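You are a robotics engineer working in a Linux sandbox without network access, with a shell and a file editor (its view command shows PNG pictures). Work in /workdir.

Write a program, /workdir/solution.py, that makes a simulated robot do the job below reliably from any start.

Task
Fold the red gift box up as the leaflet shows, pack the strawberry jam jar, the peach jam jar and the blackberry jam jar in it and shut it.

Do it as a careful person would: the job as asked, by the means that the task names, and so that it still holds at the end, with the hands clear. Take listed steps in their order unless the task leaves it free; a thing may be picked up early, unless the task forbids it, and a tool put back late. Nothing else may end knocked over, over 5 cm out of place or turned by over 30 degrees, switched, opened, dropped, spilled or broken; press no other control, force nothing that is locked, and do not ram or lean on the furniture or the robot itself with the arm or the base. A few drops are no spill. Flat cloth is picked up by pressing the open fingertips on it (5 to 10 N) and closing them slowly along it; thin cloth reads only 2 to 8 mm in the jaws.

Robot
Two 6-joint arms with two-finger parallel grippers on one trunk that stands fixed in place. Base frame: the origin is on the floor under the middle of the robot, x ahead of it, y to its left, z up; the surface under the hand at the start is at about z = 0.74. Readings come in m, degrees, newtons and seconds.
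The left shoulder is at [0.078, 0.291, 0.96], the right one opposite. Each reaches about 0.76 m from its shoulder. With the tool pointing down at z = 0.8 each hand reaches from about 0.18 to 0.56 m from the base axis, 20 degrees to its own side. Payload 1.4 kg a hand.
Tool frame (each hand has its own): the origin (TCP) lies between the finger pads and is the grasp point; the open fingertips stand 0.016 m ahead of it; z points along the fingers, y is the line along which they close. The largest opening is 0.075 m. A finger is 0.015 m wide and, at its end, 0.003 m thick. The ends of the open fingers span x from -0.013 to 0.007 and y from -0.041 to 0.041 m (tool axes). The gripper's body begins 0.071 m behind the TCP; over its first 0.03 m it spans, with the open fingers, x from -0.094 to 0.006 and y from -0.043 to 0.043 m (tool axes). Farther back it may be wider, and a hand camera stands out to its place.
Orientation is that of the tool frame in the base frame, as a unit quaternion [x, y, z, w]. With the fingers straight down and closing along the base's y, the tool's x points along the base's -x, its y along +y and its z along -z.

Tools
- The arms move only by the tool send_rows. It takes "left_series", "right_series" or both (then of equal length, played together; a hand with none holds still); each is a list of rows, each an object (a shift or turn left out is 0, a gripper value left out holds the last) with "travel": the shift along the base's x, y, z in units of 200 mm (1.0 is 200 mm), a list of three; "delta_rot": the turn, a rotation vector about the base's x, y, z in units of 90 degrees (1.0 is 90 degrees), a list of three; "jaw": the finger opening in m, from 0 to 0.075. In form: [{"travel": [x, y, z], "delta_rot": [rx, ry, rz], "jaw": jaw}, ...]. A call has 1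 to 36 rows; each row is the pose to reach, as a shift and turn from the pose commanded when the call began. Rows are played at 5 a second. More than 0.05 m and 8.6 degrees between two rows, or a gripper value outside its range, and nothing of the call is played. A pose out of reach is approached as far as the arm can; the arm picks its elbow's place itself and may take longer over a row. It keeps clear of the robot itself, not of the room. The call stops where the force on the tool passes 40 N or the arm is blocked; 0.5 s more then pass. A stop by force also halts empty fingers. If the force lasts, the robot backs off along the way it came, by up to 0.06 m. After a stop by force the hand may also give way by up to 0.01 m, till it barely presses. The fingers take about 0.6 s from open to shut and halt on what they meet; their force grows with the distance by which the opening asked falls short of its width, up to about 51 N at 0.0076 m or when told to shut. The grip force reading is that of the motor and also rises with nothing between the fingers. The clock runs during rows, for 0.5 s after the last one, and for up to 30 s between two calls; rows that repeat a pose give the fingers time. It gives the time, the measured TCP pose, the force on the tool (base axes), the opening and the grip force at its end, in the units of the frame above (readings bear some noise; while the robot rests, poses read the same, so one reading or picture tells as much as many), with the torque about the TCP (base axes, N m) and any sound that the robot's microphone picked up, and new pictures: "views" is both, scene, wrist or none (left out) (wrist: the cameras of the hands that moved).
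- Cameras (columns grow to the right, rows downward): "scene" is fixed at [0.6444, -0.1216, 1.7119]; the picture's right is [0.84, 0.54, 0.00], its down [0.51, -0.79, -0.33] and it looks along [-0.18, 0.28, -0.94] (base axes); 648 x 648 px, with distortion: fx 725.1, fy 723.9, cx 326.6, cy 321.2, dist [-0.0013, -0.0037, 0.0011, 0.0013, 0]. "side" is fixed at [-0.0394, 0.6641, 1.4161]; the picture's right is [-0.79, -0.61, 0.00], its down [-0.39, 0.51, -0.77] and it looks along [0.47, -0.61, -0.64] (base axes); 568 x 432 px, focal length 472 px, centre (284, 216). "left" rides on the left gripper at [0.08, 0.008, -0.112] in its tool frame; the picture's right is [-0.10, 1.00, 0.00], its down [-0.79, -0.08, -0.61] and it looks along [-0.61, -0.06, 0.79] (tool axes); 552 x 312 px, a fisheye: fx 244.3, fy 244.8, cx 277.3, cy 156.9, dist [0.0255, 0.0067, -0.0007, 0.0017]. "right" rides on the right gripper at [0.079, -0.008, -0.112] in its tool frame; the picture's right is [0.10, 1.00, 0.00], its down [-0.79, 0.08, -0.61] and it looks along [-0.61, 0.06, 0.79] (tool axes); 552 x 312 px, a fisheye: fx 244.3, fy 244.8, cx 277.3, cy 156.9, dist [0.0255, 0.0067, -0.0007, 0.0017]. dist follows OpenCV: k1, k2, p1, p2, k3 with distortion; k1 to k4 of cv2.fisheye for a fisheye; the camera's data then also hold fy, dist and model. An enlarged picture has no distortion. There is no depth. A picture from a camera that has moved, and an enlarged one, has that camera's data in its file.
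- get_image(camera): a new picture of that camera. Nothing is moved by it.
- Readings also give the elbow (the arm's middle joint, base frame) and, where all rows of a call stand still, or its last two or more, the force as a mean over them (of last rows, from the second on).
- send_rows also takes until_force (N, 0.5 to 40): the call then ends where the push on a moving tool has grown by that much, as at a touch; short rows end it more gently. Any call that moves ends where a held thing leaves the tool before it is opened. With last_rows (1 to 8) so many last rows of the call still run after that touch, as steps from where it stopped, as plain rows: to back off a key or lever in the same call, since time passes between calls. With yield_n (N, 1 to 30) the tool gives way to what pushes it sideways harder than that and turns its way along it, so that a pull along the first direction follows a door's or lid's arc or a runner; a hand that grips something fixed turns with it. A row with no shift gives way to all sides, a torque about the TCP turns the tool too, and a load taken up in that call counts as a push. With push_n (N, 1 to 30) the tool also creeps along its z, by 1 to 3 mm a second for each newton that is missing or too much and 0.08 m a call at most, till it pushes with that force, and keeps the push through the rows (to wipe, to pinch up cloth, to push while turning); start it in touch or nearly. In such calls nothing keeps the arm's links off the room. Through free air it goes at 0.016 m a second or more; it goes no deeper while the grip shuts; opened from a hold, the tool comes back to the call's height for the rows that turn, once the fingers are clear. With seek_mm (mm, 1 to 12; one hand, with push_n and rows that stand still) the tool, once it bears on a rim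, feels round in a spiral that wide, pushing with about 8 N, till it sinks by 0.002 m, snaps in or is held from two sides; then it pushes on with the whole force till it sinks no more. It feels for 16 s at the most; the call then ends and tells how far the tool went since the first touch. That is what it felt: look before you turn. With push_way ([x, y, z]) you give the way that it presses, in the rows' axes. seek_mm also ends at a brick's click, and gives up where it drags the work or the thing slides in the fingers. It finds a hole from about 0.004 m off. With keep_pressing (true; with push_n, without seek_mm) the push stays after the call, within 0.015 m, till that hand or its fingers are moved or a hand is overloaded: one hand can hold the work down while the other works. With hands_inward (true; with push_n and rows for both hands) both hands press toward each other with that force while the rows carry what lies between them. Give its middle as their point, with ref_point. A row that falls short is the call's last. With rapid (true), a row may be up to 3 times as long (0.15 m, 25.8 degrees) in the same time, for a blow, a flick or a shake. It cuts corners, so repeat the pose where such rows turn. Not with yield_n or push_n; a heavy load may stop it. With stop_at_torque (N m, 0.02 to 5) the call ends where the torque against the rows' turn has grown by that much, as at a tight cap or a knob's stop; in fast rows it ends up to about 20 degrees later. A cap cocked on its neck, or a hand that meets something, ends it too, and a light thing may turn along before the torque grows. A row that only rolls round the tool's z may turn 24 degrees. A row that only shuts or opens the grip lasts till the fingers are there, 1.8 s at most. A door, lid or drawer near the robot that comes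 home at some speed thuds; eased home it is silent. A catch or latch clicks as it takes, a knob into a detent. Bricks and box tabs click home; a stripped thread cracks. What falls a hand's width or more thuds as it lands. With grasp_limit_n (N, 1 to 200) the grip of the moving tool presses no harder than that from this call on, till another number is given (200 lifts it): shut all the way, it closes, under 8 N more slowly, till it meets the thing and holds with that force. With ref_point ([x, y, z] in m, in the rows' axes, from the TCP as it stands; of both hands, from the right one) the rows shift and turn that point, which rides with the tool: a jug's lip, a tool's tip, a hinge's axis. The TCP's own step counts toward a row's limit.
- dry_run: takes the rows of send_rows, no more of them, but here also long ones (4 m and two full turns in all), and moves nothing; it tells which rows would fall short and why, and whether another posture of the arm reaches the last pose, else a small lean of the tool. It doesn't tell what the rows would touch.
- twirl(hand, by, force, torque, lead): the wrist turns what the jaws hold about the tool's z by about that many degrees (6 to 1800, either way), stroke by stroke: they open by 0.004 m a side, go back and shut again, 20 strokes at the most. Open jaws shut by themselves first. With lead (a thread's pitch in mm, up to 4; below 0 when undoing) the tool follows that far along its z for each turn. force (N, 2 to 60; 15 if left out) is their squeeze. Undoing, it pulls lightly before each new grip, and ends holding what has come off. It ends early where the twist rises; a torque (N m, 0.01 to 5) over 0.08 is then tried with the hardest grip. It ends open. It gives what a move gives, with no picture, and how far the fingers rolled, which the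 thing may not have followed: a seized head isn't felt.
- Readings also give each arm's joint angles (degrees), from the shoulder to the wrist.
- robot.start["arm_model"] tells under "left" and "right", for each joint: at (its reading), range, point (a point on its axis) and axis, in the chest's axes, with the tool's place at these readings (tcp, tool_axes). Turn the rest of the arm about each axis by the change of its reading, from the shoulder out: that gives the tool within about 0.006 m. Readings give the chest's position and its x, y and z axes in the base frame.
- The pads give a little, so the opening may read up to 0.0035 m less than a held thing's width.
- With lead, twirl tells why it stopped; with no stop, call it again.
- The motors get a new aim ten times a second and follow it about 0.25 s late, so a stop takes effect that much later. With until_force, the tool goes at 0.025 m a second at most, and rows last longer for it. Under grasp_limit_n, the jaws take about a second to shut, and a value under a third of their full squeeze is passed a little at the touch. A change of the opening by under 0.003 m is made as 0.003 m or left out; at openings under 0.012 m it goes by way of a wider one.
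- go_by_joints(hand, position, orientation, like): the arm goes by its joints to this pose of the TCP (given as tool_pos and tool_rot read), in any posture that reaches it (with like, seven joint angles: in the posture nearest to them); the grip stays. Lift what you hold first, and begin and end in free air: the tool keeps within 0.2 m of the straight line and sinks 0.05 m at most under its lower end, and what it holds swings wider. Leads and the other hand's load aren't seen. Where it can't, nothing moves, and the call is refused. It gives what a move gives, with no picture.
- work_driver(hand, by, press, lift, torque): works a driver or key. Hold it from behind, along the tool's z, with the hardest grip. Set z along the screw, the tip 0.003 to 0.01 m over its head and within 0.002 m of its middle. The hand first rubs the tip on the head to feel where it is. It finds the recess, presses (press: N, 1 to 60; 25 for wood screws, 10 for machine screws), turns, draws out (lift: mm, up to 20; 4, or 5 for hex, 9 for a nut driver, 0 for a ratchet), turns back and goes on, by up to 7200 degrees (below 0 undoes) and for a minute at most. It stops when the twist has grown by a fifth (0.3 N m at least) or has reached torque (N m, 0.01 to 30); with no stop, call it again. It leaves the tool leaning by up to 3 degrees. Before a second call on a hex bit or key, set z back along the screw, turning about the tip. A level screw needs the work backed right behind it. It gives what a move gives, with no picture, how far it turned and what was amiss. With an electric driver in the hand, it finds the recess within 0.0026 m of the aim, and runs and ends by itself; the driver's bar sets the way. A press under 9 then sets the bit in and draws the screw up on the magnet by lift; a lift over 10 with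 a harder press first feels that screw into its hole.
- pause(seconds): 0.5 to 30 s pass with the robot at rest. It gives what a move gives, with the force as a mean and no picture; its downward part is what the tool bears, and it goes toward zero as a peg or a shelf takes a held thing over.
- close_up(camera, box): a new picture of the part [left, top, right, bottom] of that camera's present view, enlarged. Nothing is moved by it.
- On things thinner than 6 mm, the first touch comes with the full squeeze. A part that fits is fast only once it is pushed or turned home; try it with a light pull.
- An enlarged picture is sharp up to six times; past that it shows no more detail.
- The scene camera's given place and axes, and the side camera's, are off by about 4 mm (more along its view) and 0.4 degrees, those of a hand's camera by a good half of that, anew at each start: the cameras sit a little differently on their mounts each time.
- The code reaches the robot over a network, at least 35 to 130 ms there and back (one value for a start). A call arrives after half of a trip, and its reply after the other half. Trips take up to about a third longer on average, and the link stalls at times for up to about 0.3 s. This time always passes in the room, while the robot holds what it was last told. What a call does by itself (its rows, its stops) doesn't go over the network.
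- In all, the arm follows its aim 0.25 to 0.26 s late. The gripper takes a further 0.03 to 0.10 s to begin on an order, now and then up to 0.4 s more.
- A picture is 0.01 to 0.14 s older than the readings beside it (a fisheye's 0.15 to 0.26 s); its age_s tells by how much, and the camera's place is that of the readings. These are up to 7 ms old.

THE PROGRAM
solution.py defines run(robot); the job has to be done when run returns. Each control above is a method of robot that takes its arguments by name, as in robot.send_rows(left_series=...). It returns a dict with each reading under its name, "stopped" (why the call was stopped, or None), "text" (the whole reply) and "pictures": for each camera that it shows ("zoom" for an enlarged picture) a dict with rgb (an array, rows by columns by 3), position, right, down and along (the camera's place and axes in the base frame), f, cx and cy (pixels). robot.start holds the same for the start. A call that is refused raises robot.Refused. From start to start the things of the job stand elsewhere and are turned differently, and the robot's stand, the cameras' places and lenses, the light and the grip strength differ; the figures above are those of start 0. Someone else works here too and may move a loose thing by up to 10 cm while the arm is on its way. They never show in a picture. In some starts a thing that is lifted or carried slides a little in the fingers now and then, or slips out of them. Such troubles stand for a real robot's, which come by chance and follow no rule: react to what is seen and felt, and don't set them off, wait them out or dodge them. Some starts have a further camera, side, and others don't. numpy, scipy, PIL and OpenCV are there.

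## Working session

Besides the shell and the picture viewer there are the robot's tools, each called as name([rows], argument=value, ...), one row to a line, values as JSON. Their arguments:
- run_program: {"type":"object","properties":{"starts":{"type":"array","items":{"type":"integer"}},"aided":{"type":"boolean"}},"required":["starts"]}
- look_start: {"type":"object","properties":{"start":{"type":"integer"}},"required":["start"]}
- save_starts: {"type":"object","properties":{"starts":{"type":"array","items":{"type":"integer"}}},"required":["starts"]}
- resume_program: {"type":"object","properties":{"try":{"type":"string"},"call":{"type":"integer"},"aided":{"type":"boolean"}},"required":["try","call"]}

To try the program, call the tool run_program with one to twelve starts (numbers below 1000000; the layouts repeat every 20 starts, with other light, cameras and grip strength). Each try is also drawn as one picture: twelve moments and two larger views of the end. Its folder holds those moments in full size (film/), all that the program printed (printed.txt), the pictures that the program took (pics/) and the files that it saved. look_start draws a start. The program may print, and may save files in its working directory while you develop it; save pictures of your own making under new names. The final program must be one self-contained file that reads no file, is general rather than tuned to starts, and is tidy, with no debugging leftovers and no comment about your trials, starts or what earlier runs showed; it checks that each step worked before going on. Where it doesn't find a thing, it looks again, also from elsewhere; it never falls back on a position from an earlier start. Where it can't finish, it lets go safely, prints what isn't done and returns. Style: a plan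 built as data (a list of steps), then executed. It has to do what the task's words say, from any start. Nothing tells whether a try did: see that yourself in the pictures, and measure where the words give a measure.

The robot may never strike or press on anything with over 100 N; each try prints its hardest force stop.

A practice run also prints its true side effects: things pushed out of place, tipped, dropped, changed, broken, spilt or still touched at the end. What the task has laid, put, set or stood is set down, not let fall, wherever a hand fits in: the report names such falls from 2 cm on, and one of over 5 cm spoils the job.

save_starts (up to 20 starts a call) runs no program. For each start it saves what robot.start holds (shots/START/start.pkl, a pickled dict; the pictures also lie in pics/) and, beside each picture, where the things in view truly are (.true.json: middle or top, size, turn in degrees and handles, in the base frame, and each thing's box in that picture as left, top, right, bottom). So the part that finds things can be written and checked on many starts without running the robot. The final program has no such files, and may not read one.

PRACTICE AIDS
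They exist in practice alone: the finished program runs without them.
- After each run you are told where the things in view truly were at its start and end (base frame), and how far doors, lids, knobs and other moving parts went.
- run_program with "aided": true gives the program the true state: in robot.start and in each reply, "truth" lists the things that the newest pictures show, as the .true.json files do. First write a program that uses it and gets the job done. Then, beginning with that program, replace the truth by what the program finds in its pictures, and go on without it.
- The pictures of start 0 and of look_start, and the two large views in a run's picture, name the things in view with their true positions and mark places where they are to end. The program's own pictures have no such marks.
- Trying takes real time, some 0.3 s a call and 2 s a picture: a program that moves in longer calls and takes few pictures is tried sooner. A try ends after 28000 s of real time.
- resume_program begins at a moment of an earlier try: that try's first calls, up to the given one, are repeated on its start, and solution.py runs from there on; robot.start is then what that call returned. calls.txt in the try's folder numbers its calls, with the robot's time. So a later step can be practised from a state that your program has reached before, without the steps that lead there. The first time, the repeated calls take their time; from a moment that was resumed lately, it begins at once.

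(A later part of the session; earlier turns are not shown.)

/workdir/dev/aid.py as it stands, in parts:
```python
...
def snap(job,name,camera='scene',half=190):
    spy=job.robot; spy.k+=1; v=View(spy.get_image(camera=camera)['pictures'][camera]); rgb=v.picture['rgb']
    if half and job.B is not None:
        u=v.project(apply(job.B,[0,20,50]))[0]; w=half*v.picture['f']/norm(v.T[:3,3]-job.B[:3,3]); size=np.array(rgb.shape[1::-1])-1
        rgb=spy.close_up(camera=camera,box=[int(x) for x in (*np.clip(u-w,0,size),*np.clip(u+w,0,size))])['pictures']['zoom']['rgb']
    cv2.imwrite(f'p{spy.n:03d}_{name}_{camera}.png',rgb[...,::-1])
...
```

```bash
cd /workdir; for s in 21 23 24 25 26 28 29 32 34 35 38 39; do echo "=== $s"; grep -n "TROUBLE\|UNFIN\|!!" runs/089_start$s/log.txt | cut -c1-200 | awk '!s[substr($0,index($0,":"))]++'; grep "^##" runs/089_start$s/log.txt | cut -d'[' -f1 | sort | uniq -c | awk '$1>1' ; done
```

```text
=== 21
54:   !! {'stopped': 'stopped in row 6 (left hand): the held thing left the tool; the commanded pose is now the measured one', 'stopped in row 6 (left hand)': 'the held thing left the tool; the comman
101:   !! {'stopped': 'stopped in row 6 (left hand): the held thing left the tool; the commanded pose is now the measured one', 'stopped in row 6 (left hand)': 'the held thing left the tool; the comma
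256:   !! {'heard': 'click'}
387:   !! {'stopped': 'stopped in row 11 (left hand): the held thing left the tool; the commanded pose is now the measured one', 'stopped in row 11 (left hand)': 'the held thing left the tool; the com
=== 23
58:   !! {'stopped': 'stopped in row 6 (left hand): the held thing left the tool; the commanded pose is now the measured one', 'stopped in row 6 (left hand)': 'the held thing left the tool; the comman
251:   !! {'heard': 'click'}
378:   !! {'stopped': 'stopped in row 12 (left hand): the held thing left the tool; the commanded pose is now the measured one', 'stopped in row 12 (left hand)': 'the held thing left the tool; the com
=== 24
49:UNFINISHED {'front': -1}
64:   !! {'stopped': 'stopped in row 6 (left hand): the held thing left the tool; the commanded pose is now the measured one', 'stopped in row 6 (left hand)': 'the held thing left the tool; the comman
105:   !! {'stopped': 'stopped in row 6 (left hand): the held thing left the tool; the commanded pose is now the measured one', 'stopped in row 6 (left hand)': 'the held thing left the tool; the comma
261:   !! {'heard': 'click'}
      2 ## 1 lift the front wall off the table 
=== 25
97:UNFINISHED {'front': 78, 'tuck': 4}
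112:   !! {'stopped': 'stopped in row 6 (left hand): the held thing left the tool; the commanded pose is now the measured one', 'stopped in row 6 (left hand)': 'the held thing left the tool; the comma
266:   !! {'heard': 'click'}
396:   !! {'stopped': 'stopped in row 11 (left hand): the held thing left the tool; the commanded pose is now the measured one', 'stopped in row 11 (left hand)': 'the held thing left the tool; the com
      2 ## 2 lift the tuck flap off the table 
=== 26
49:   !! {'stopped': 'stopped in row 6 (left hand): the held thing left the tool; the commanded pose is now the measured one', 'stopped in row 6 (left hand)': 'the held thing left the tool; the comman
88:UNFINISHED {'front': 76, 'tuck': 0}
103:   !! {'stopped': 'stopped in row 6 (left hand): the held thing left the tool; the commanded pose is now the measured one', 'stopped in row 6 (left hand)': 'the held thing left the tool; the comma
172:TROUBLE no free way for the left arm fold_ear/clamp_front/take/approach/travel/route
174:UNFINISHED {'front': 64, 'tuck': 18, 'back': 72, 'lid': 5, 'innerR': 24, 'innerL': 25}
180:UNFINISHED {'front': 63, 'tuck': 19, 'back': 72, 'lid': 5, 'innerR': 25, 'innerL': 25}
186:UNFINISHED {'front': 65, 'tuck': 18, 'back': 72, 'lid': 5, 'innerR': 24, 'innerL': 26}
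192:UNFINISHED {'front': 64, 'tuck': 19, 'back': 72, 'lid': 5, 'innerR': 24, 'innerL': 26}
      2 ## 2 lift the tuck flap off the table 
      5 ## 3 fold the right back ear in 
=== 28
85:UNFINISHED {'front': 78, 'tuck': 5}
100:   !! {'stopped': 'stopped in row 6 (left hand): the held thing left the tool; the commanded pose is now the measured one', 'stopped in row 6 (left hand)': 'the held thing left the tool; the comma
150:   !! {'left hand out of reach, approached as far as the arm can': "row 8 (row 8: the arm would meet the robot's body; short by 0.007 m and 1.0 degrees)"}
152:TROUBLE left hand out of reach, approached as far as the arm can lift_flap/move/move/play/play
154:   !! {'left hand out of reach, approached as far as the arm can': "row 1 (row 1: the arm would meet the robot's body; short by 0.018 m and 1.0 degrees)"}
156:UNFINISHED {'front': 68, 'tuck': 21, 'back': 72, 'lid': 4, 'innerR': 24}
162:   !! {'left hand out of reach, approached as far as the arm can': "row 9 (row 9: the arm would meet the robot's body; short by 0.008 m and 1.0 degrees)"}
166:   !! {'left hand out of reach, approached as far as the arm can': "row 1 (row 1: the arm would meet the robot's body; short by 0.016 m and 1.0 degrees)"}
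174:   !! {'left hand out of reach, approached as far as the arm can': "row 9 (row 9: the arm would meet the robot's body; short by 0.009 m and 2.0 degrees)"}
178:   !! {'left hand out of reach, approached as far as the arm can': "row 1 (row 1: the arm would meet the robot's body; short by 0.017 m and 1.0 degrees)"}
186:   !! {'left hand out of reach, approached as far as the arm can': "row 9 (row 9: the arm would meet the robot's body; short by 0.006 m and 1.0 degrees)"}
204:UNFINISHED {'front': 68, 'tuck': 21, 'back': 72, 'lid': 4, 'innerR': 23}
      2 ## 2 lift the tuck flap off the table 
      5 ## 3 lift the left side flap off the table 
=== 29
72:   !! {'stopped': 'stopped in row 6 (left hand): the held thing left the tool; the commanded pose is now the measured one', 'stopped in row 6 (left hand)': 'the held thing left the tool; the comman
265:   !! {'heard': 'click'}
=== 32
65:   !! {'stopped': 'stopped in row 6 (left hand): the held thing left the tool; the commanded pose is now the measured one', 'stopped in row 6 (left hand)': 'the held thing left the tool; the comman
262:   !! {'stopped': 'stopped in row 5 (left hand): the held thing left the tool; the commanded pose is now the measured one', 'stopped in row 5 (left hand)': 'the held thing left the tool; the comma
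278:TROUBLE the tab did not click build_side/lock_side/expect
281:UNFINISHED {'front': 73, 'tuck': 20, 'back': 70, 'lid': 1, 'innerR': 16, 'innerL': 57, 'back earR': 86, 'front earR': 92, 'outerR': 18, 'topR': 54, 'back earL': 82, 'front earL': 88, 'outerL': 55,
306:   !! {'heard': 'click'}
437:   !! {'stopped': 'stopped in row 11 (left hand): the held thing left the tool; the commanded pose is now the measured one', 'stopped in row 11 (left hand)': 'the held thing left the tool; the com
      2 ## 5 roll the left side wall in and lock it 
=== 34
57:   !! {'stopped': 'stopped in row 6 (left hand): the held thing left the tool; the commanded pose is now the measured one', 'stopped in row 6 (left hand)': 'the held thing left the tool; the comman
103:   !! {'stopped': 'stopped in row 6 (left hand): the held thing left the tool; the commanded pose is now the measured one', 'stopped in row 6 (left hand)': 'the held thing left the tool; the comma
112:   !! {'stopped': 'stopped in row 9 (right hand): the arm was blocked (hand on something outside); the commanded pose is now the measured one', 'stopped in row 9 (right hand)': 'the arm was blocke
114:TROUBLE stopped in row 9 (right hand): the arm was blocked (hand on something outside); the commanded pose is now the measured one raise_back/move/move/play/play
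116:UNFINISHED {'front': 69, 'tuck': 25}
272:   !! {'heard': 'click'}
341:TROUBLE the right fingers shut to 0.0 mm take_jar/pinch/expect
343:UNFINISHED {'front': 90, 'tuck': 18, 'back': 89, 'lid': 2, 'innerR': 96, 'innerL': 96, 'back earR': 92, 'front earR': 90, 'outerR': 91, 'topR': 84, 'back earL': 90, 'front earL': 90, 'outerL': 91,
      2 ## 2 fold the back wall up 
      2 ## 6 take the blackberry jam jar 
=== 35
58:   !! {'stopped': 'stopped in row 6 (left hand): the held thing left the tool; the commanded pose is now the measured one', 'stopped in row 6 (left hand)': 'the held thing left the tool; the comman
258:   !! {'heard': 'click'}
=== 38
120:   !! {'stopped': 'stopped in row 6 (left hand): the held thing left the tool; the commanded pose is now the measured one', 'stopped in row 6 (left hand)': 'the held thing left the tool; the comma
278:   !! {'heard': 'click'}
322:   !! {'stopped': 'stopped in row 5 (right hand): the held thing left the tool; the commanded pose is now the measured one', 'stopped in row 5 (right hand)': 'the held thing left the tool; the com
325:UNFINISHED {'front': 88, 'tuck': 18, 'back': 92, 'lid': -1, 'innerR': 96, 'innerL': 96, 'back earR': 90, 'front earR': 90, 'outerR': 90, 'topR': 84, 'back earL': 90, 'front earL': 90, 'outerL': 88
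371:TROUBLE the box does not stay put set_jar/approach
374:UNFINISHED {'front': 88, 'tuck': 18, 'back': 92, 'lid': -1, 'innerR': 96, 'innerL': 97, 'back earR': 90, 'front earR': 90, 'outerR': 90, 'topR': 83, 'back earL': 90, 'front earL': 90, 'outerL': 67
505:TROUBLE the box is not in sight shut_lid/press_home/look/look/expect
      2 ## 6 stand the strawberry jam jar in the box 
      3 ## 6 take the strawberry jam jar 
=== 39
62:UNFINISHED {'front': -1}
77:   !! {'stopped': 'stopped in row 6 (left hand): the held thing left the tool; the commanded pose is now the measured one', 'stopped in row 6 (left hand)': 'the held thing left the tool; the comman
116:   !! {'stopped': 'stopped in row 6 (left hand): the held thing left the tool; the commanded pose is now the measured one', 'stopped in row 6 (left hand)': 'the held thing left the tool; the comma
273:   !! {'heard': 'click'}
398:   !! {'stopped': 'stopped in row 12 (left hand): the held thing left the tool; the commanded pose is now the measured one', 'stopped in row 12 (left hand)': 'the held thing left the tool; the com
      2 ## 1 lift the front wall off the table 
```

```bash
cd /workdir; python3 - <<'E'
import cv2,numpy as np,glob
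ims=[]
for s in (21,23,24,25,26,28,29,32,34,35,38,39):
    f=sorted(glob.glob(f'runs/089_start{s}/p*_end_scene.png'))[-1]
    i=cv2.resize(cv2.imread(f),(360,360),interpolation=cv2.INTER_AREA); cv2.putText(i,str(s),(5,25),0,0.8,(0,255,255),2); ims.append(i)
cv2.imwrite('/tmp/all.png',np.vstack([np.hstack(ims[r*4:r*4+4]) for r in range(3)]))
E
```

```text
(no output)
```

View /tmp/all.png

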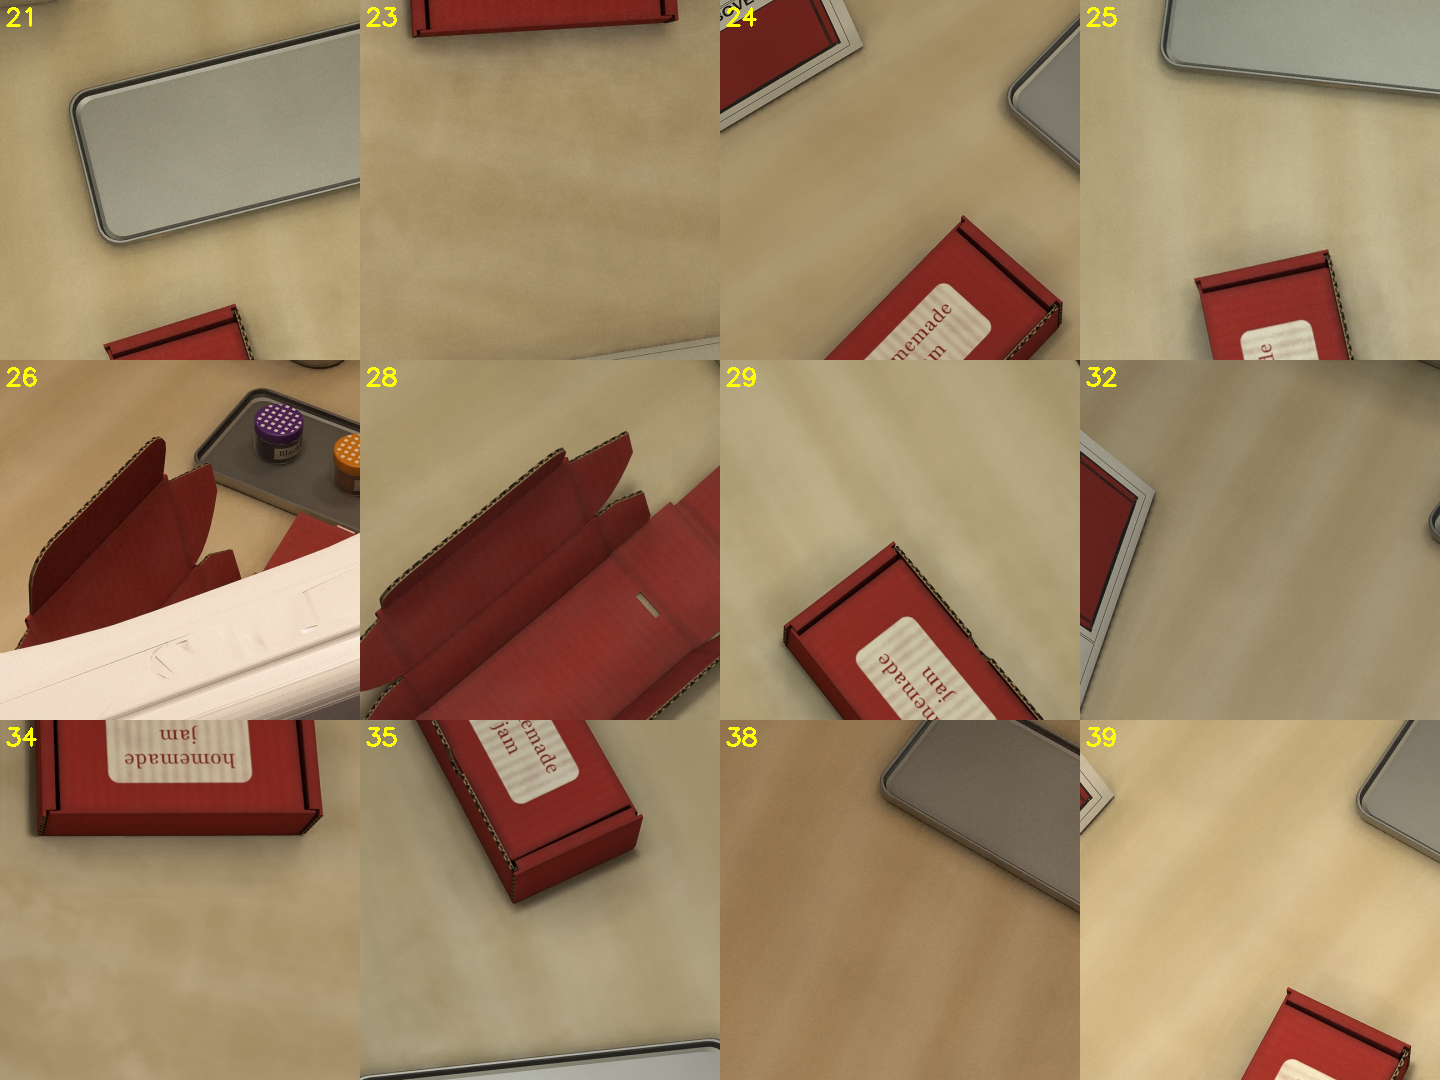

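```bash
cd /workdir; ls runs/089_start32/film runs/089_start32/pics | head -30; sed -i 's/u=v.project(apply(job.B,\[0,20,50\]))\[0\];/u=v.project(apply(job.B,[[0,20,50]]))[0];/' dev/aid.py; sed -n 225,330p runs/089_start32/log.txt | cut -c1-230
```

```text
runs/089_start32/film:
00_0s.png
01_13s.png
02_74s.png
03_128s.png
04_186s.png
05_296s.png
06_415s.png
07_642s.png
08_720s.png
09_842s.png
10_996s.png
11_1081s.png

runs/089_start32/pics:
000_left.json
000_left.png
000_right.json
000_right.png
000_scene.json
000_scene.png
000_side.json
000_side.png
002_scene.json
002_scene.png
003_zoom.json
003_zoom.png
004_zoom.json
004_zoom.png
005_scene.json
330 609s approach/travel l(-205,-27,58) e(1,-0,-1) g60.1
333 611s action/crease_top l(-190,-19,37) e(0,-0,0) g60.1
334 612s action/crease_top l(-180,-15,20) e(0,-2,0) g60.1
335 617s action/crease_top l(-70,-11,108) e(-4,1,-1) g60.1 outerL=64 innerL=51 topL=11
336 622s action/crease_top l(-138,-7,42) e(-3,-0,-2) g7.9 outerL=38 innerL=19 topL=-1
337 623s crease_top/settle l(-137,-8,43) e(-2,-0,-1) g7.9
338 624s crease_top/settle l(-136,-8,43) e(-1,-0,-0) g7.9 outerL=40 innerL=17
339 625s action/crease_top l(-137,-8,42) e(-0,-0,-0) g2.4 S38 outerL=41 innerL=6 topL=-0
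340 627s crease_top/pinch l(-137,-8,42) e(-0,-0,-0) g2.4 S38
341 628s crease_top/pinch l(-136,-7,43) e(0,0,0) g8.8 outerL=40 innerL=15
342 635s crease_top/pinch l(-137,-7,43) e(-0,0,0) g2.4 S29 outerL=42 innerL=6 topL=-2
343 639s action/crease_top l(-148,-7,6) e(1,0,2) g2.6 S30 outerL=-0 innerL=11 topL=94
344 642s action/crease_top l(-134,-5,29) e(-5,-0,1) g29.7 outerL=18 innerL=20 topL=49
345 643s action/crease_top l(-131,-33,107) e(4,4,0) g29.7
MARK  348 645.3
## 5 roll the left side wall in and lock it [387. 202. -90.]
349 648s stand_by/travel l(-214,12,150) e(0,1,0) g29.7
350 649s let_go/release r(52,-47,34) e(-0,2,-0) g2.4 S60 box -2,1,-0,1,0
351 651s let_go/release r(52,-47,34) e(-0,2,0) g27.5 front=83 box -2,1,-0,0,0
352 653s approach/let_go r(80,-49,80) e(-1,-1,-0) g27.5 box -2,1,-0,0,0
353 656s approach/travel r(140,112,100) e(3,3,-9) g62.5 box -2,1,-0,0,0
356 659s build_side/hold_lid r(64,103,74) e(-1,0,-1) g62.5
357 662s build_side/hold_lid r(61,83,91) e(1,3,-0) g13.6 back=66 box -1,-7,-4,0,0
358 664s hold_lid/pinch r(62,75,94) e(-0,1,3) g2.2 S31 outerR=18 back=71 lid=6 box 1,-4,-1,1,1
359 666s build_side/hold_lid r(61,48,98) e(-2,-2,5) g2.2 S31 back=87 box 2,-5,-0,1,0
360 669s approach/travel l(-135,-18,94) e(-0,-1,-1) g74.8 box 2,-5,-0,1,0
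   LOOK 362 [0.5 0.2 0.2] 0.89 topL:48+15 calls 2
363 673s build_side/roll_side l(-117,-6,22) e(-1,-3,-1) g74.8 frontearL=102 wingL=-2
364 676s build_side/roll_side l(-77,-6,85) e(3,-3,1) g74.8 frontearL=93 outerL=89 backearL=89
365 678s build_side/roll_side l(-81,-5,63) e(3,-4,-4) g46.2 outerL=90 box 1,-2,1,1,0
366 681s build_side/roll_side l(-71,-8,51) e(3,-7,-4) g46.4 front=79 innerL=29 topL=69 box 1,-2,1,0,0
367 683s build_side/roll_side l(-71,-7,44) e(2,-6,-4) g42.7 innerL=39 topL=79 box 1,-2,1,0,0
368 684s build_side/roll_side l(-77,-3,36) e(2,-2,-0) g29.3 innerL=63 topL=83 wingL=-1 box 1,-2,1,0,0
369 686s build_side/roll_side l(-83,-2,33) e(1,1,2) g18.9 innerL=81
370 688s lock_side/squeeze_side l(-87,-2,32) e(-2,2,5) g9.7 S60 frontearL=90 innerL=107 topL=74
371 689s lock_side/pinch l(-88,-1,32) e(-3,4,5) g11.7 S10 innerL=104 topL=76
372 692s build_side/lock_side l(-87,0,31) e(-2,4,4) g11.7 S11
   !! {'stopped': 'stopped in row 5 (left hand): the held thing left the tool; the commanded pose is now the measured one', 'stopped in row 5 (left hand)': 'the held thing left the tool; the commanded pose is now the measured one'
374 694s build_side/lock_side r(60,49,98) e(-2,-4,4) g2.2 S31 box 1,-2,-0,0,0
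375 696s build_side/lock_side l(-87,-22,16) e(1,-19,-12) g8.8 S27 r(-4,-1,0) box 1,-2,-0,0,0
375 696s build_side/lock_side l(-87,-22,16) e(1,-19,-12) g8.8 S27 r(-4,-1,0) box 1,-2,-0,0,0
376 698s lock_side/squeeze_side l(-87,-22,17) e(-2,-19,-11) g9.0 S59 r(-4,-3,2) innerL=102 topL=78
377 700s lock_side/pinch l(-87,-22,17) e(-2,-19,-10) g10.6 S7 r(-4,-2,2)
378 702s build_side/lock_side l(-87,-21,16) e(-1,-19,-12) g11.0 S7 r(-4,-2,2) topL=77 box 2,-2,-0,0,0
379 704s build_side/lock_side l(-87,-20,14) e(2,-20,-14) g10.3 S2 r(-4,-1,-0) innerL=104 topL=75 box 2,-2,1,0,0
380 706s lock_side/squeeze_side l(-87,-22,14) e(-1,-21,-13) g9.0 S60 r(-5,-3,2) innerL=102 topL=78 box 2,-2,1,1,0
381 708s lock_side/pinch l(-88,-22,15) e(-2,-21,-12) g9.9 S14 r(-5,-2,2) innerL=104 topL=76 box 2,-2,1,1,0
382 710s build_side/lock_side l(-86,-22,13) e(-0,-21,-14) g10.3 S13 r(-5,-2,2) box 2,-2,1,0,0
383 712s build_side/lock_side l(-86,-21,12) e(3,-20,-16) g9.2 S8 r(-5,-1,0) box 2,-2,1,0,0
384 714s lock_side/squeeze_side l(-87,-22,14) e(-1,-21,-14) g8.8 S60 r(-5,-3,2) front=78 innerL=103 topL=78 box 2,-2,1,1,0
385 716s lock_side/pinch l(-88,-21,14) e(-2,-21,-13) g10.6 S9 r(-5,-2,2) innerL=106 topL=74 box 2,-2,1,1,1
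386 718s build_side/lock_side l(-87,-22,13) e(0,-22,-15) g11.0 S8 r(-5,-2,2) box 3,-3,1,0,0
387 720s build_side/lock_side l(-87,-22,10) e(3,-25,-18) g10.1 S3 r(-6,-1,-0) innerL=109 topL=70 box 2,-6,1,0,0
TROUBLE the tab did not click build_side/lock_side/expect
390 725s recover/let_go l(-98,-39,102) e(2,-4,-3) g75.0 frontearL=85 outerL=52 innerL=62 topL=49 tuck=18 box -1,-8,1,0,0
391 729s recover/let_go r(149,89,124) e(-0,-0,-3) g42.2 front=73 backearL=84 box -1,-6,-0,0,0
UNFINISHED {'front': 73, 'tuck': 20, 'back': 70, 'lid': 1, 'innerR': 16, 'innerL': 57, 'back earR': 86, 'front earR': 92, 'outerR': 18, 'topR': 54, 'back earL': 82, 'front earL': 88, 'outerL': 55, 'topL': 56}
MARK  394 731.0
## 5 roll the left side wall in and lock it [377. 202. -90.]
396 735s stand_by/travel l(-214,9,150) e(0,-0,-0) g75.0 lid=3
398 737s approach/travel r(137,89,119) e(-1,1,-2) g49.3
401 740s build_side/hold_lid r(65,78,89) e(-0,-1,1) g49.3 back=69
402 742s build_side/hold_lid r(64,76,90) e(0,3,-0) g13.6
403 744s hold_lid/pinch r(64,74,91) e(-0,1,1) g2.4 S31 back=71 lid=5
404 746s build_side/hold_lid r(63,46,95) e(-1,-2,2) g2.4 S31 back=88 lid=4 box 0,-2,-0,1,0
405 749s approach/travel l(-133,-20,124) e(0,-1,-0) g75.0 box 0,-3,-0,0,0
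   LOOK 407 [-0.2  0.   0.1] 0.88 innerL:62-12 calls 2
408 752s build_side/roll_side l(-105,-6,61) e(-1,-3,0) g75.0 outerL=51 backearL=84
409 754s build_side/roll_side l(-76,-6,88) e(3,-2,3) g75.0 frontearL=90 outerL=90 backearL=90
410 756s build_side/roll_side l(-82,-5,64) e(3,-4,-3) g45.8 outerL=89
411 759s build_side/roll_side l(-73,-9,51) e(2,-7,-5) g45.8 outerL=88
412 761s build_side/roll_side l(-72,-9,44) e(1,-7,-4) g42.9 innerL=68 topL=55
413 762s build_side/roll_side l(-79,-6,34) e(0,-4,-2) g30.4 frontearL=88 outerL=88 innerL=82 topL=67
414 764s build_side/roll_side l(-83,-3,31) e(1,-0,0) g18.0 frontearL=89 outerL=90 innerL=93 topL=73
415 766s lock_side/squeeze_side l(-87,-3,31) e(-1,1,4) g9.7 S60 innerL=108 topL=72
416 767s lock_side/pinch l(-88,-2,31) e(-2,2,3) g11.7 S9 innerL=105 topL=75
417 770s build_side/lock_side l(-87,-1,30) e(-1,3,3) g11.9 S10 innerL=104 topL=77
   !! {'stopped': 'stopped in row 5 (left hand): the held thing left the tool; the commanded pose is now the measured one', 'stopped in row 5 (left hand)': 'the held thing left the tool; the commanded pose is now the measured one'
419 772s build_side/lock_side r(63,46,95) e(-1,-3,2) g2.4 S31 innerL=102 topL=79 box 1,-2,1,0,0
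420 773s build_side/lock_side l(-87,-23,14) e(2,-22,-14) g8.8 S26 r(-4,-1,0) box 1,-2,1,0,0
420 773s build_side/lock_side l(-87,-23,14) e(2,-22,-14) g8.8 S26 r(-4,-1,0) box 1,-2,1,0,0
   !! {'heard': 'click'}
421 775s lock_side/squeeze_side l(-87,-25,16) e(-1,-22,-11) g9.0 S60 r(-5,-3,2) innerL=100 topL=80 box 1,-1,-0,2,1
422 777s lock_side/pinch l(-88,-24,17) e(-2,-21,-11) g11.0 S8 r(-4,-1,2) box 1,-1,-0,2,1
423 778s build_side/lock_side l(-88,-24,17) e(-2,-21,-11) g10.3 S32 r(-4,-1,2) box 1,-1,-0,2,1
424 780s build_side/lock_side l(-88,-24,15) e(1,-20,-13) g8.8 S33 r(-4,-0,0) innerL=103 topL=78
MARK  425 780.5
## 5 roll the right side wall in and lock it [373. 202. -91.]
426 785s approach/let_go r(147,54,130) e(0,-1,-2) g40.3 box 0,-3,-1,1,0
428 791s approach/travel r(132,-14,99) e(-1,1,0) g75.0 box 0,-4,-1,1,0
   LOOK 430 [0.2 0.4 0.7] 0.60 front:73+16 calls 2
431 794s build_side/roll_side r(115,-1,25) e(-1,-0,1) g75.0 frontearR=94
432 798s build_side/roll_side r(82,-2,81) e(-1,-2,-4) g75.0 frontearR=92 outerR=82 backearR=88 box -2,-0,-1,1,0
433 800s build_side/roll_side r(87,-7,59) e(1,-4,-8) g46.4 outerR=80 innerR=21 box -2,-0,-1,1,0
434 802s build_side/roll_side r(74,-8,52) e(-2,-5,-3) g46.4 outerR=86 topR=72 innerR=31 box -2,-0,-1,1,0
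435 804s build_side/roll_side r(72,-6,46) e(-3,-3,-2) g43.8 frontearR=90 topR=82 innerR=37 box -3,-0,-1,1,0
436 806s build_side/roll_side r(76,-4,40) e(-6,-1,4) g29.9 outerR=90 topR=88 backearR=89 innerR=53 box -3,-0,-1,1,0
437 807s build_side/roll_side r(82,-4,38) e(-6,0,7) g20.0 innerR=70 box -4,-0,0,1,0
438 809s lock_side/squeeze_side r(86,-5,41) e(-9,3,14) g9.0 S60 r(0,3,0) outerR=90 topR=72 innerR=108 innerL=102 topL=79 box -10,2,1,2,1
439 810s lock_side/pinch r(87,-4,38) e(-8,2,11) g10.3 S8 topR=76 innerR=105 box -10,1,1,1,0
   !! {'heard': 'click'}
440 813s build_side/lock_side r(86,-5,35) e(-8,2,7) g11.0 S10 topR=80 innerR=101 box -10,1,1,1,0
441 814s build_side/lock_side r(86,-5,34) e(-8,2,7) g10.1 S32 innerL=102 box -10,1,1,0,0
442 815s build_side/lock_side r(87,-3,33) e(-10,2,5) g9.0 S32 outerR=90 box -9,1,0,1,0
MARK  443 816.5
## 6 move the box to where the hands can work on it [370. 202. -91.]
```

```bash
cd /workdir; for s in 21 23 24 25 29 34 35 38 39; do echo "=== $s"; awk '/^## 5 roll the left/{p=1} /^## 6/{p=0} p' runs/089_start$s/log.txt | grep -n "front=\|lock_side\|!!\|^##" | sed 's/build_side\///; s/lock_side\///; s/{.stopped.*/STOP/; s/^[0-9]*://' | cut -c1-150; done
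```

```text
=== 21
## 5 roll the left side wall in and lock it [387. 201. -90.]
340 620s let_go/release r(47,-43,37) e(-2,3,1) g27.4 front=88
359 654s squeeze_side l(-83,-3,34) e(3,2,6) g18.9 S58 r(0,-4,1) frontearL=96 outerL=91 topL=91 backearL=96 innerL=70
360 656s squeeze_side l(-88,-4,34) e(1,2,6) g8.5 S58 frontearL=90 topL=68 backearL=90 innerL=112
361 657s squeeze_side l(-88,-4,35) e(-2,2,7) g10.0 S58 topL=74 innerL=106
362 659s pinch l(-88,-4,34) e(-3,3,7) g11.5 S8 topL=78 innerL=102
   !! {'heard': 'click'}
363 661s lock_side l(-88,-2,31) e(-3,5,3) g11.8 S10 topL=80 innerL=100
364 662s lock_side l(-88,-2,31) e(-3,5,3) g11.5 S31
365 664s lock_side l(-88,-3,29) e(1,4,1) g8.9 S30
## 5 roll the right side wall in and lock it [380. 198. -89.]
378 691s squeeze_side r(81,-7,44) e(-8,1,16) g16.6 S50 r(-1,3,-0) frontearR=96 topR=89 innerR=72 backearR=95 topL=81 innerL=99 box -4,2,1,4,2
379 692s squeeze_side r(87,-5,39) e(-5,1,11) g8.5 S59 frontearR=89 topR=69 innerR=111 backearR=89 topL=80 innerL=100 box -4,1,1,0,0
380 694s squeeze_side r(86,-7,41) e(-7,1,14) g9.2 S58 topR=74 innerR=106 topL=81 innerL=100 box -9,2,1,2,1
381 695s pinch r(88,-6,38) e(-6,1,11) g10.7 S8 topR=78 innerR=102 box -9,1,1,0,0
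   !! {'heard': 'click'}
382 698s lock_side r(87,-6,34) e(-7,1,7) g11.1 S10 topR=80 innerR=100 box -9,1,1,0,0
383 699s lock_side r(86,-6,34) e(-7,1,6) g10.4 S32 box -9,1,1,0,0
384 700s lock_side r(87,-5,33) e(-10,2,5) g8.9 S34 box -9,1,1,0,0
=== 23
## 5 roll the left side wall in and lock it [387. 202. -89.]
337 624s let_go/release r(47,-44,36) e(-1,2,1) g27.4 front=83
356 660s squeeze_side l(-82,-2,35) e(3,2,8) g17.4 S59 r(1,-4,1) frontearL=94 innerL=77 topL=86 backearL=96
357 662s squeeze_side l(-87,-3,36) e(1,3,8) g8.4 S52 frontearL=90 innerL=112 topL=68 backearL=90
358 663s squeeze_side l(-87,-3,35) e(-2,3,8) g10.1 S59 innerL=105 topL=75
359 665s pinch l(-87,-3,35) e(-2,4,8) g11.5 S9 innerL=102 topL=79
   !! {'heard': 'click'}
360 667s lock_side l(-87,-3,30) e(-2,3,2) g12.3 S7 front=85 innerL=98 topL=82
361 668s lock_side l(-87,-3,29) e(-2,3,2) g11.2 S33
362 670s lock_side l(-87,-4,28) e(1,3,0) g9.0 S33 front=87
## 5 roll the right side wall in and lock it [381. 200. -89.]
375 698s squeeze_side r(80,-6,45) e(-9,2,17) g16.5 S58 r(-1,3,0) frontearR=94 topR=88 innerR=74 backearR=94 innerL=96 topL=84 box -5,2,1,5,3
376 700s squeeze_side r(87,-6,38) e(-5,1,10) g8.7 S44 frontearR=90 topR=69 innerR=111 backearR=90 innerL=98 topL=82 box -5,1,1,0,0
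377 701s squeeze_side r(86,-6,40) e(-7,3,12) g9.5 S50 topR=75 innerR=105 innerL=97 box -9,2,1,2,1
378 703s pinch r(86,-6,37) e(-7,2,10) g10.4 S11 topR=78 innerR=103 box -9,2,1,0,0
   !! {'heard': 'click'}
379 705s lock_side r(86,-6,35) e(-7,2,8) g10.9 S9 topR=80 innerR=100 box -9,2,1,0,0
380 706s lock_side r(86,-6,35) e(-7,2,8) g10.4 S32 box -9,2,1,0,0
381 708s lock_side r(87,-5,34) e(-10,3,6) g9.0 S31 box -9,2,1,0,0
=== 24
## 5 roll the left side wall in and lock it [389. 201. -90.]
337 632s stand_by/travel l(-215,13,150) e(0,1,-0) g30.4 front=90
339 635s let_go/release r(46,-46,37) e(-0,2,0) g27.5 front=83
358 669s squeeze_side l(-83,-0,33) e(3,3,6) g17.6 S53 r(1,-4,2) frontearL=94 outerL=91 backearL=96 topL=83 innerL=81
359 671s squeeze_side l(-88,1,33) e(1,5,5) g8.3 S54 frontearL=90 backearL=90 topL=69 innerL=111
360 672s squeeze_side l(-88,1,33) e(-2,4,5) g10.2 S54 topL=75 innerL=105 box 2,0,0,0,0
361 674s pinch l(-89,1,33) e(-2,5,5) g11.5 S8 topL=78 innerL=102 box 2,0,0,0,0
   !! {'heard': 'click'}
362 676s lock_side l(-89,2,32) e(-3,6,5) g11.8 S9 front=85 topL=80 innerL=101 box 2,0,0,0,0
363 677s lock_side l(-89,2,32) e(-3,6,4) g11.2 S29 box 2,0,0,0,0
364 679s lock_side l(-89,2,30) e(1,5,2) g9.0 S28 front=87 outerL=90 box 2,0,0,0,0
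## 5 roll the right side wall in and lock it [382. 199. -90.]
374 702s roll_side r(70,-11,45) e(-2,-5,-3) g43.5 front=88 outerR=90 topR=83 innerR=33 backearR=90
377 706s squeeze_side r(80,-9,43) e(-9,0,15) g17.0 S50 r(-1,3,-0) frontearR=94 topR=90 innerR=72 backearR=93 topL=82 innerL=99 box -5,2,2,4,2
378 708s squeeze_side r(87,-7,38) e(-6,1,10) g8.6 S40 frontearR=90 topR=69 innerR=111 backearR=90 topL=80 innerL=101 box -5,1,2,0,0
379 710s squeeze_side r(87,-8,38) e(-7,1,11) g9.6 S44 topR=75 innerR=106 box -9,2,2,1,1
380 711s pinch r(87,-8,36) e(-6,1,9) g10.2 S10 topR=76 innerR=104 box -9,2,2,0,0
381 714s lock_side r(86,-8,36) e(-7,1,9) g10.6 S11 topR=78 innerR=102 box -9,2,2,0,0
   !! {'heard': 'click'}
382 716s lock_side r(86,-11,18) e(-8,-3,-10) g9.9 S4 topR=87 innerR=93 box -7,1,2,0,0
383 717s lock_side r(86,-11,18) e(-8,-3,-9) g9.0 S28 box -7,1,2,0,0
384 718s lock_side r(87,-11,18) e(-8,-3,-9) g9.0 S28 box -7,1,2,0,0
=== 25
## 5 roll the left side wall in and lock it [388. 201. -90.]
354 634s let_go/release r(51,-46,33) e(0,1,-1) g27.4 front=84
369 662s roll_side l(-72,-7,52) e(2,-5,-4) g45.8 front=81 outerL=90 topL=68 backearL=90 innerL=30
373 669s squeeze_side l(-83,-2,33) e(3,2,6) g16.6 S56 r(1,-4,2) frontearL=94 topL=80 backearL=96 innerL=85
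374 670s squeeze_side l(-88,-2,33) e(1,4,5) g8.4 S56 frontearL=90 topL=66 backearL=90 innerL=114
375 671s squeeze_side l(-88,-1,33) e(-2,4,6) g9.6 S56 topL=71 innerL=109
376 673s pinch l(-88,-1,33) e(-3,4,6) g11.5 S8 topL=75 innerL=106
   !! {'heard': 'click'}
377 675s lock_side l(-89,-0,33) e(-3,5,5) g11.5 S9 front=85 topL=80 innerL=101
378 676s lock_side l(-89,-0,33) e(-3,5,5) g11.0 S30
379 678s lock_side l(-88,-2,31) e(0,5,3) g8.9 S31 front=88 box 1,2,-0,0,0
## 5 roll the right side wall in and lock it [385. 201. -90.]
389 702s roll_side r(71,-11,44) e(-2,-6,-4) g42.0 front=88 outerR=90 topR=86 backearR=90 innerR=33
392 706s squeeze_side r(80,-8,44) e(-10,1,16) g17.3 S56 r(-1,3,0) frontearR=93 topL=82 topR=90 backearR=92 innerL=99 innerR=71 box -5,3,1,5,3
393 708s squeeze_side r(87,-9,37) e(-6,-1,9) g8.6 S40 frontearR=89 topL=80 topR=70 backearR=89 innerL=101 innerR=110 box -5,2,1,0,0
394 710s squeeze_side r(86,-8,39) e(-7,1,11) g9.6 S45 topR=76 innerL=100 innerR=104 box -8,3,1,2,1
395 711s pinch r(87,-9,36) e(-6,0,9) g10.6 S11 topR=79 innerR=102 box -8,3,1,0,0
   !! {'heard': 'click'}
396 714s lock_side r(87,-9,37) e(-6,0,10) g10.6 S11 topR=80 box -8,3,1,0,0
397 715s lock_side r(87,-9,37) e(-6,0,10) g10.1 S32 box -8,3,1,0,0
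398 716s lock_side r(87,-8,36) e(-9,2,8) g9.1 S30 topR=78 innerR=103 box -8,3,1,0,0
=== 29
## 5 roll the left side wall in and lock it [388. 202. -90.]
363 695s let_go/release r(50,-47,43) e(-5,6,6) g2.5 S60 front=86 box -8,5,0,5,4
364 697s let_go/release r(50,-46,43) e(-6,6,7) g27.5 front=83 back=57 box -8,5,0,0,0
383 733s squeeze_side l(-83,-2,34) e(2,2,6) g17.2 S60 r(1,-4,2) topL=82 innerL=82 backearL=96
384 735s squeeze_side l(-88,-3,34) e(0,3,6) g8.3 S60 frontearL=90 topL=67 innerL=113 backearL=90
385 736s squeeze_side l(-88,-2,34) e(-3,4,6) g9.8 S60 topL=72 innerL=109
386 738s pinch l(-88,-2,33) e(-4,4,6) g11.6 S9 topL=76 innerL=105
   !! {'heard': 'click'}
387 740s lock_side l(-89,-1,33) e(-4,5,6) g11.8 S10 front=84 topL=80 innerL=101
388 741s lock_side l(-89,-1,33) e(-4,5,6) g11.2 S33
389 743s lock_side l(-88,-1,31) e(-0,4,3) g8.9 S32 front=87
## 5 roll the right side wall in and lock it [389. 208. -90.]
399 767s roll_side r(71,-8,44) e(-3,-5,-3) g42.8 front=89 topR=81 innerR=37
402 772s squeeze_side r(81,-7,45) e(-10,2,18) g16.6 S60 r(-1,3,0) frontearR=94 topR=88 innerR=74 backearR=94 topL=82 innerL=99 box -6,2,2,5,3
403 773s squeeze_side r(88,-6,38) e(-6,0,10) g8.4 S60 frontearR=89 topR=69 innerR=111 backearR=89 topL=80 innerL=101 box -6,1,1,0,0
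404 774s squeeze_side r(86,-7,41) e(-9,2,14) g9.2 S60 topR=74 innerR=106 topL=81 innerL=99 box -10,2,2,2,1
405 776s pinch r(87,-8,38) e(-7,1,10) g10.6 S7 topR=78 innerR=103 topL=80 innerL=100 box -10,2,2,0,0
   !! {'heard': 'click'}
406 779s lock_side r(87,-8,37) e(-7,1,9) g10.8 S9 topR=80 innerR=101 box -10,2,2,0,0
407 780s lock_side r(87,-8,37) e(-7,1,9) g10.1 S33 box -10,2,2,0,0
408 781s lock_side r(88,-7,36) e(-10,2,9) g9.0 S32 topR=75 innerR=105 box -10,2,2,0,0
=== 34
## 5 roll the left side wall in and lock it [388. 199. -91.]
362 663s let_go/release r(49,-46,34) e(1,1,-1) g27.4 front=87
381 698s squeeze_side l(-83,-1,36) e(2,5,8) g17.8 S52 r(1,-3,1) frontearL=96 backearL=94 topL=88 innerL=75
382 700s squeeze_side l(-88,-1,36) e(0,6,8) g8.5 S41 frontearL=90 backearL=90 topL=69 innerL=111 box 0,2,-1,0,0
383 701s squeeze_side l(-87,-1,36) e(-2,6,9) g10.1 S49 topL=75 innerL=105 box 0,2,-1,0,0
384 702s pinch l(-88,-1,36) e(-3,6,9) g11.2 S11 topL=78 innerL=103 box 0,2,-1,0,0
   !! {'heard': 'click'}
385 705s lock_side l(-88,-0,33) e(-3,7,6) g11.7 S8 topL=80 innerL=100 box 1,2,-1,0,0
386 706s lock_side l(-88,-0,33) e(-2,6,6) g11.1 S30 box 1,2,-1,0,0
387 708s lock_side l(-89,-1,32) e(0,6,4) g9.0 S28 box 1,2,-1,0,0
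## 5 roll the right side wall in and lock it [381. 197. -91.]
400 734s squeeze_side r(80,-5,45) e(-8,3,18) g17.5 S47 r(-0,3,0) frontearR=96 topR=91 backearR=96 innerR=70 topL=82 innerL=98 box -3,1,2,4,2
401 735s squeeze_side r(87,-4,39) e(-5,2,11) g8.6 S38 frontearR=90 topR=69 backearR=90 innerR=111 topL=81 innerL=100 box -4,0,1,0,0
402 737s squeeze_side r(86,-6,41) e(-6,3,13) g9.8 S44 topR=76 innerR=105 box -8,1,2,1,1
403 738s pinch r(87,-6,39) e(-6,3,12) g10.6 S10 topR=78 innerR=102 box -8,1,2,0,0
   !! {'heard': 'click'}
404 741s lock_side r(87,-6,40) e(-5,3,12) g10.7 S11 topR=80 innerR=101 box -8,1,2,0,0
405 742s lock_side r(87,-6,40) e(-5,3,12) g10.3 S30 box -8,1,2,0,0
406 743s lock_side r(87,-5,39) e(-8,4,11) g9.1 S29 topR=77 innerR=104 box -8,1,2,0,0
=== 35
## 5 roll the left side wall in and lock it [387. 197. -91.]
338 631s let_go/release r(45,-45,35) e(-1,3,-0) g27.4 front=82
357 667s squeeze_side l(-88,-2,33) e(-2,0,6) g10.0 S57 outerL=90 innerL=110 topL=70
358 669s pinch l(-89,-2,33) e(-3,2,5) g11.8 S9 innerL=105 topL=75
   !! {'heard': 'click'}
359 671s lock_side l(-89,-0,33) e(-3,4,5) g11.8 S9 front=84 innerL=101 topL=80
360 672s lock_side l(-89,-1,32) e(-3,3,5) g11.1 S31
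361 674s lock_side l(-88,-2,30) e(1,2,2) g8.9 S31 front=87
## 5 roll the right side wall in and lock it [380. 196. -91.]
374 701s squeeze_side r(80,-10,44) e(-8,1,17) g16.6 S54 r(-1,3,-0) backearR=94 frontearR=95 topR=88 innerL=99 topL=82 innerR=75 box -4,3,2,5,3
375 702s squeeze_side r(87,-8,38) e(-4,1,10) g8.4 S58 backearR=89 frontearR=89 topR=70 innerL=101 topL=80 innerR=110 box -4,2,1,0,0
376 704s squeeze_side r(87,-9,40) e(-7,1,13) g9.2 S58 topR=75 innerL=100 topL=81 innerR=106 box -9,3,2,2,1
377 705s pinch r(87,-9,37) e(-6,1,9) g10.6 S8 topR=78 innerL=100 topL=80 innerR=102 box -8,3,2,0,0
   !! {'heard': 'click'}
378 708s lock_side r(86,-9,37) e(-6,1,9) g10.8 S8 topR=80 innerR=101 box -8,3,2,0,0
379 709s lock_side r(86,-10,37) e(-6,1,9) g10.2 S32 box -8,3,2,0,0
380 710s lock_side r(86,-8,36) e(-9,2,9) g9.0 S32 topR=76 innerR=104 box -8,3,2,0,0
=== 38
## 5 roll the left side wall in and lock it [389. 202. -90.]
386 705s let_go/release r(48,-47,36) e(1,1,-0) g27.5 front=83
405 740s squeeze_side l(-83,-4,34) e(3,2,7) g18.0 S50 r(0,-4,1) topL=87 innerL=76 backearL=96
406 742s squeeze_side l(-88,-3,35) e(1,3,7) g8.4 S51 frontearL=90 topL=69 innerL=111 backearL=90 wingR=0
407 744s squeeze_side l(-87,-3,35) e(-2,3,8) g10.1 S50 topL=76 innerL=105
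   !! {'heard': 'click'}
408 746s pinch l(-88,-3,35) e(-2,4,7) g11.6 S6 front=86 topL=80 innerL=101
409 747s lock_side l(-88,-3,35) e(-2,4,7) g11.0 S50 topL=79
410 749s lock_side l(-89,-2,35) e(1,5,7) g8.7 S50 topL=70 innerL=110 box 2,2,-1,0,0
## 5 roll the right side wall in and lock it [384. 201. -90.]
423 776s squeeze_side r(80,-8,43) e(-7,1,16) g17.1 S50 r(-1,3,0) frontearR=93 topR=93 innerR=68 backearR=93 box -2,4,1,4,2
424 778s squeeze_side r(85,-7,40) e(-5,2,12) g11.3 S50 topR=72 innerR=101 backearR=92 topL=69 innerL=111 box -2,3,1,1,1
425 779s squeeze_side r(83,-9,43) e(-5,3,16) g11.9 S50 innerR=102 backearR=94 topL=70 innerL=110 box -3,5,2,4,2
426 780s squeeze_side r(86,-7,39) e(-5,1,11) g8.4 S46 frontearR=90 topR=62 innerR=117 backearR=90 topL=69 innerL=111 box -3,3,1,1,0
427 782s squeeze_side r(86,-9,41) e(-4,3,14) g9.6 S50 topR=69 innerR=111 topL=70 box -5,5,2,2,1
428 784s pinch r(86,-9,38) e(-3,3,10) g10.7 S11 topR=72 innerR=108 topL=69 box -4,5,2,1,0
   !! {'heard': 'click'}
429 786s lock_side r(85,-10,35) e(-3,2,7) g11.3 S9 topR=81 innerR=99 box -4,5,2,0,0
430 787s lock_side r(86,-10,35) e(-3,2,7) g10.4 S50 box -5,5,2,0,0
431 788s lock_side r(86,-9,35) e(-6,3,7) g8.7 S50 topR=72 innerR=108 box -4,5,2,0,0
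=== 39
## 5 roll the left side wall in and lock it [388. 201. -91.]
366 668s let_go/release r(47,-45,37) e(-2,3,1) g27.6 front=83
381 697s roll_side l(-73,-8,53) e(2,-6,-2) g46.3 front=80 innerL=31 topL=65
385 703s squeeze_side l(-89,-2,33) e(-2,2,5) g9.9 S60 frontearL=90 innerL=107 topL=73 box 2,0,0,0,0
386 705s pinch l(-89,-2,33) e(-3,2,5) g11.7 S9 innerL=103 topL=78 box 2,0,0,0,0
   !! {'heard': 'click'}
387 707s lock_side l(-88,0,33) e(-1,4,6) g11.7 S9 front=84 innerL=101 topL=80 box 2,0,0,0,0
388 708s lock_side l(-88,0,33) e(-1,5,6) g11.2 S31 box 2,0,0,0,0
389 710s lock_side l(-88,-1,31) e(2,3,3) g8.8 S31 front=87 box 2,0,0,0,0
## 5 roll the right side wall in and lock it [382. 202. -91.]
399 732s roll_side r(71,-10,46) e(-2,-5,-2) g43.4 outerR=90 topR=82 innerR=34 front=88 backearR=90
402 737s squeeze_side r(80,-10,46) e(-8,1,19) g16.4 S58 r(-1,3,0) frontearR=96 topR=87 innerR=75 backearR=96 innerL=99 topL=82 box -4,3,3,5,3
403 738s squeeze_side r(87,-7,39) e(-4,1,11) g8.6 S50 frontearR=90 topR=69 innerR=111 backearR=90 innerL=101 topL=79 box -4,1,2,0,0
404 740s squeeze_side r(86,-10,42) e(-5,1,15) g9.4 S56 topR=75 innerR=105 innerL=100 topL=80 box -7,3,3,2,1
405 741s pinch r(87,-8,38) e(-4,1,11) g10.9 S8 topR=78 innerR=102 box -7,2,2,0,0
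   !! {'heard': 'click'}
406 744s lock_side r(87,-8,37) e(-4,1,9) g10.9 S9 topR=80 innerR=100 box -7,2,2,0,0
407 745s lock_side r(87,-8,36) e(-4,1,9) g10.4 S32 box -7,2,2,0,0
408 746s lock_side r(87,-6,36) e(-7,2,8) g9.1 S30 box -7,2,2,0,0
```

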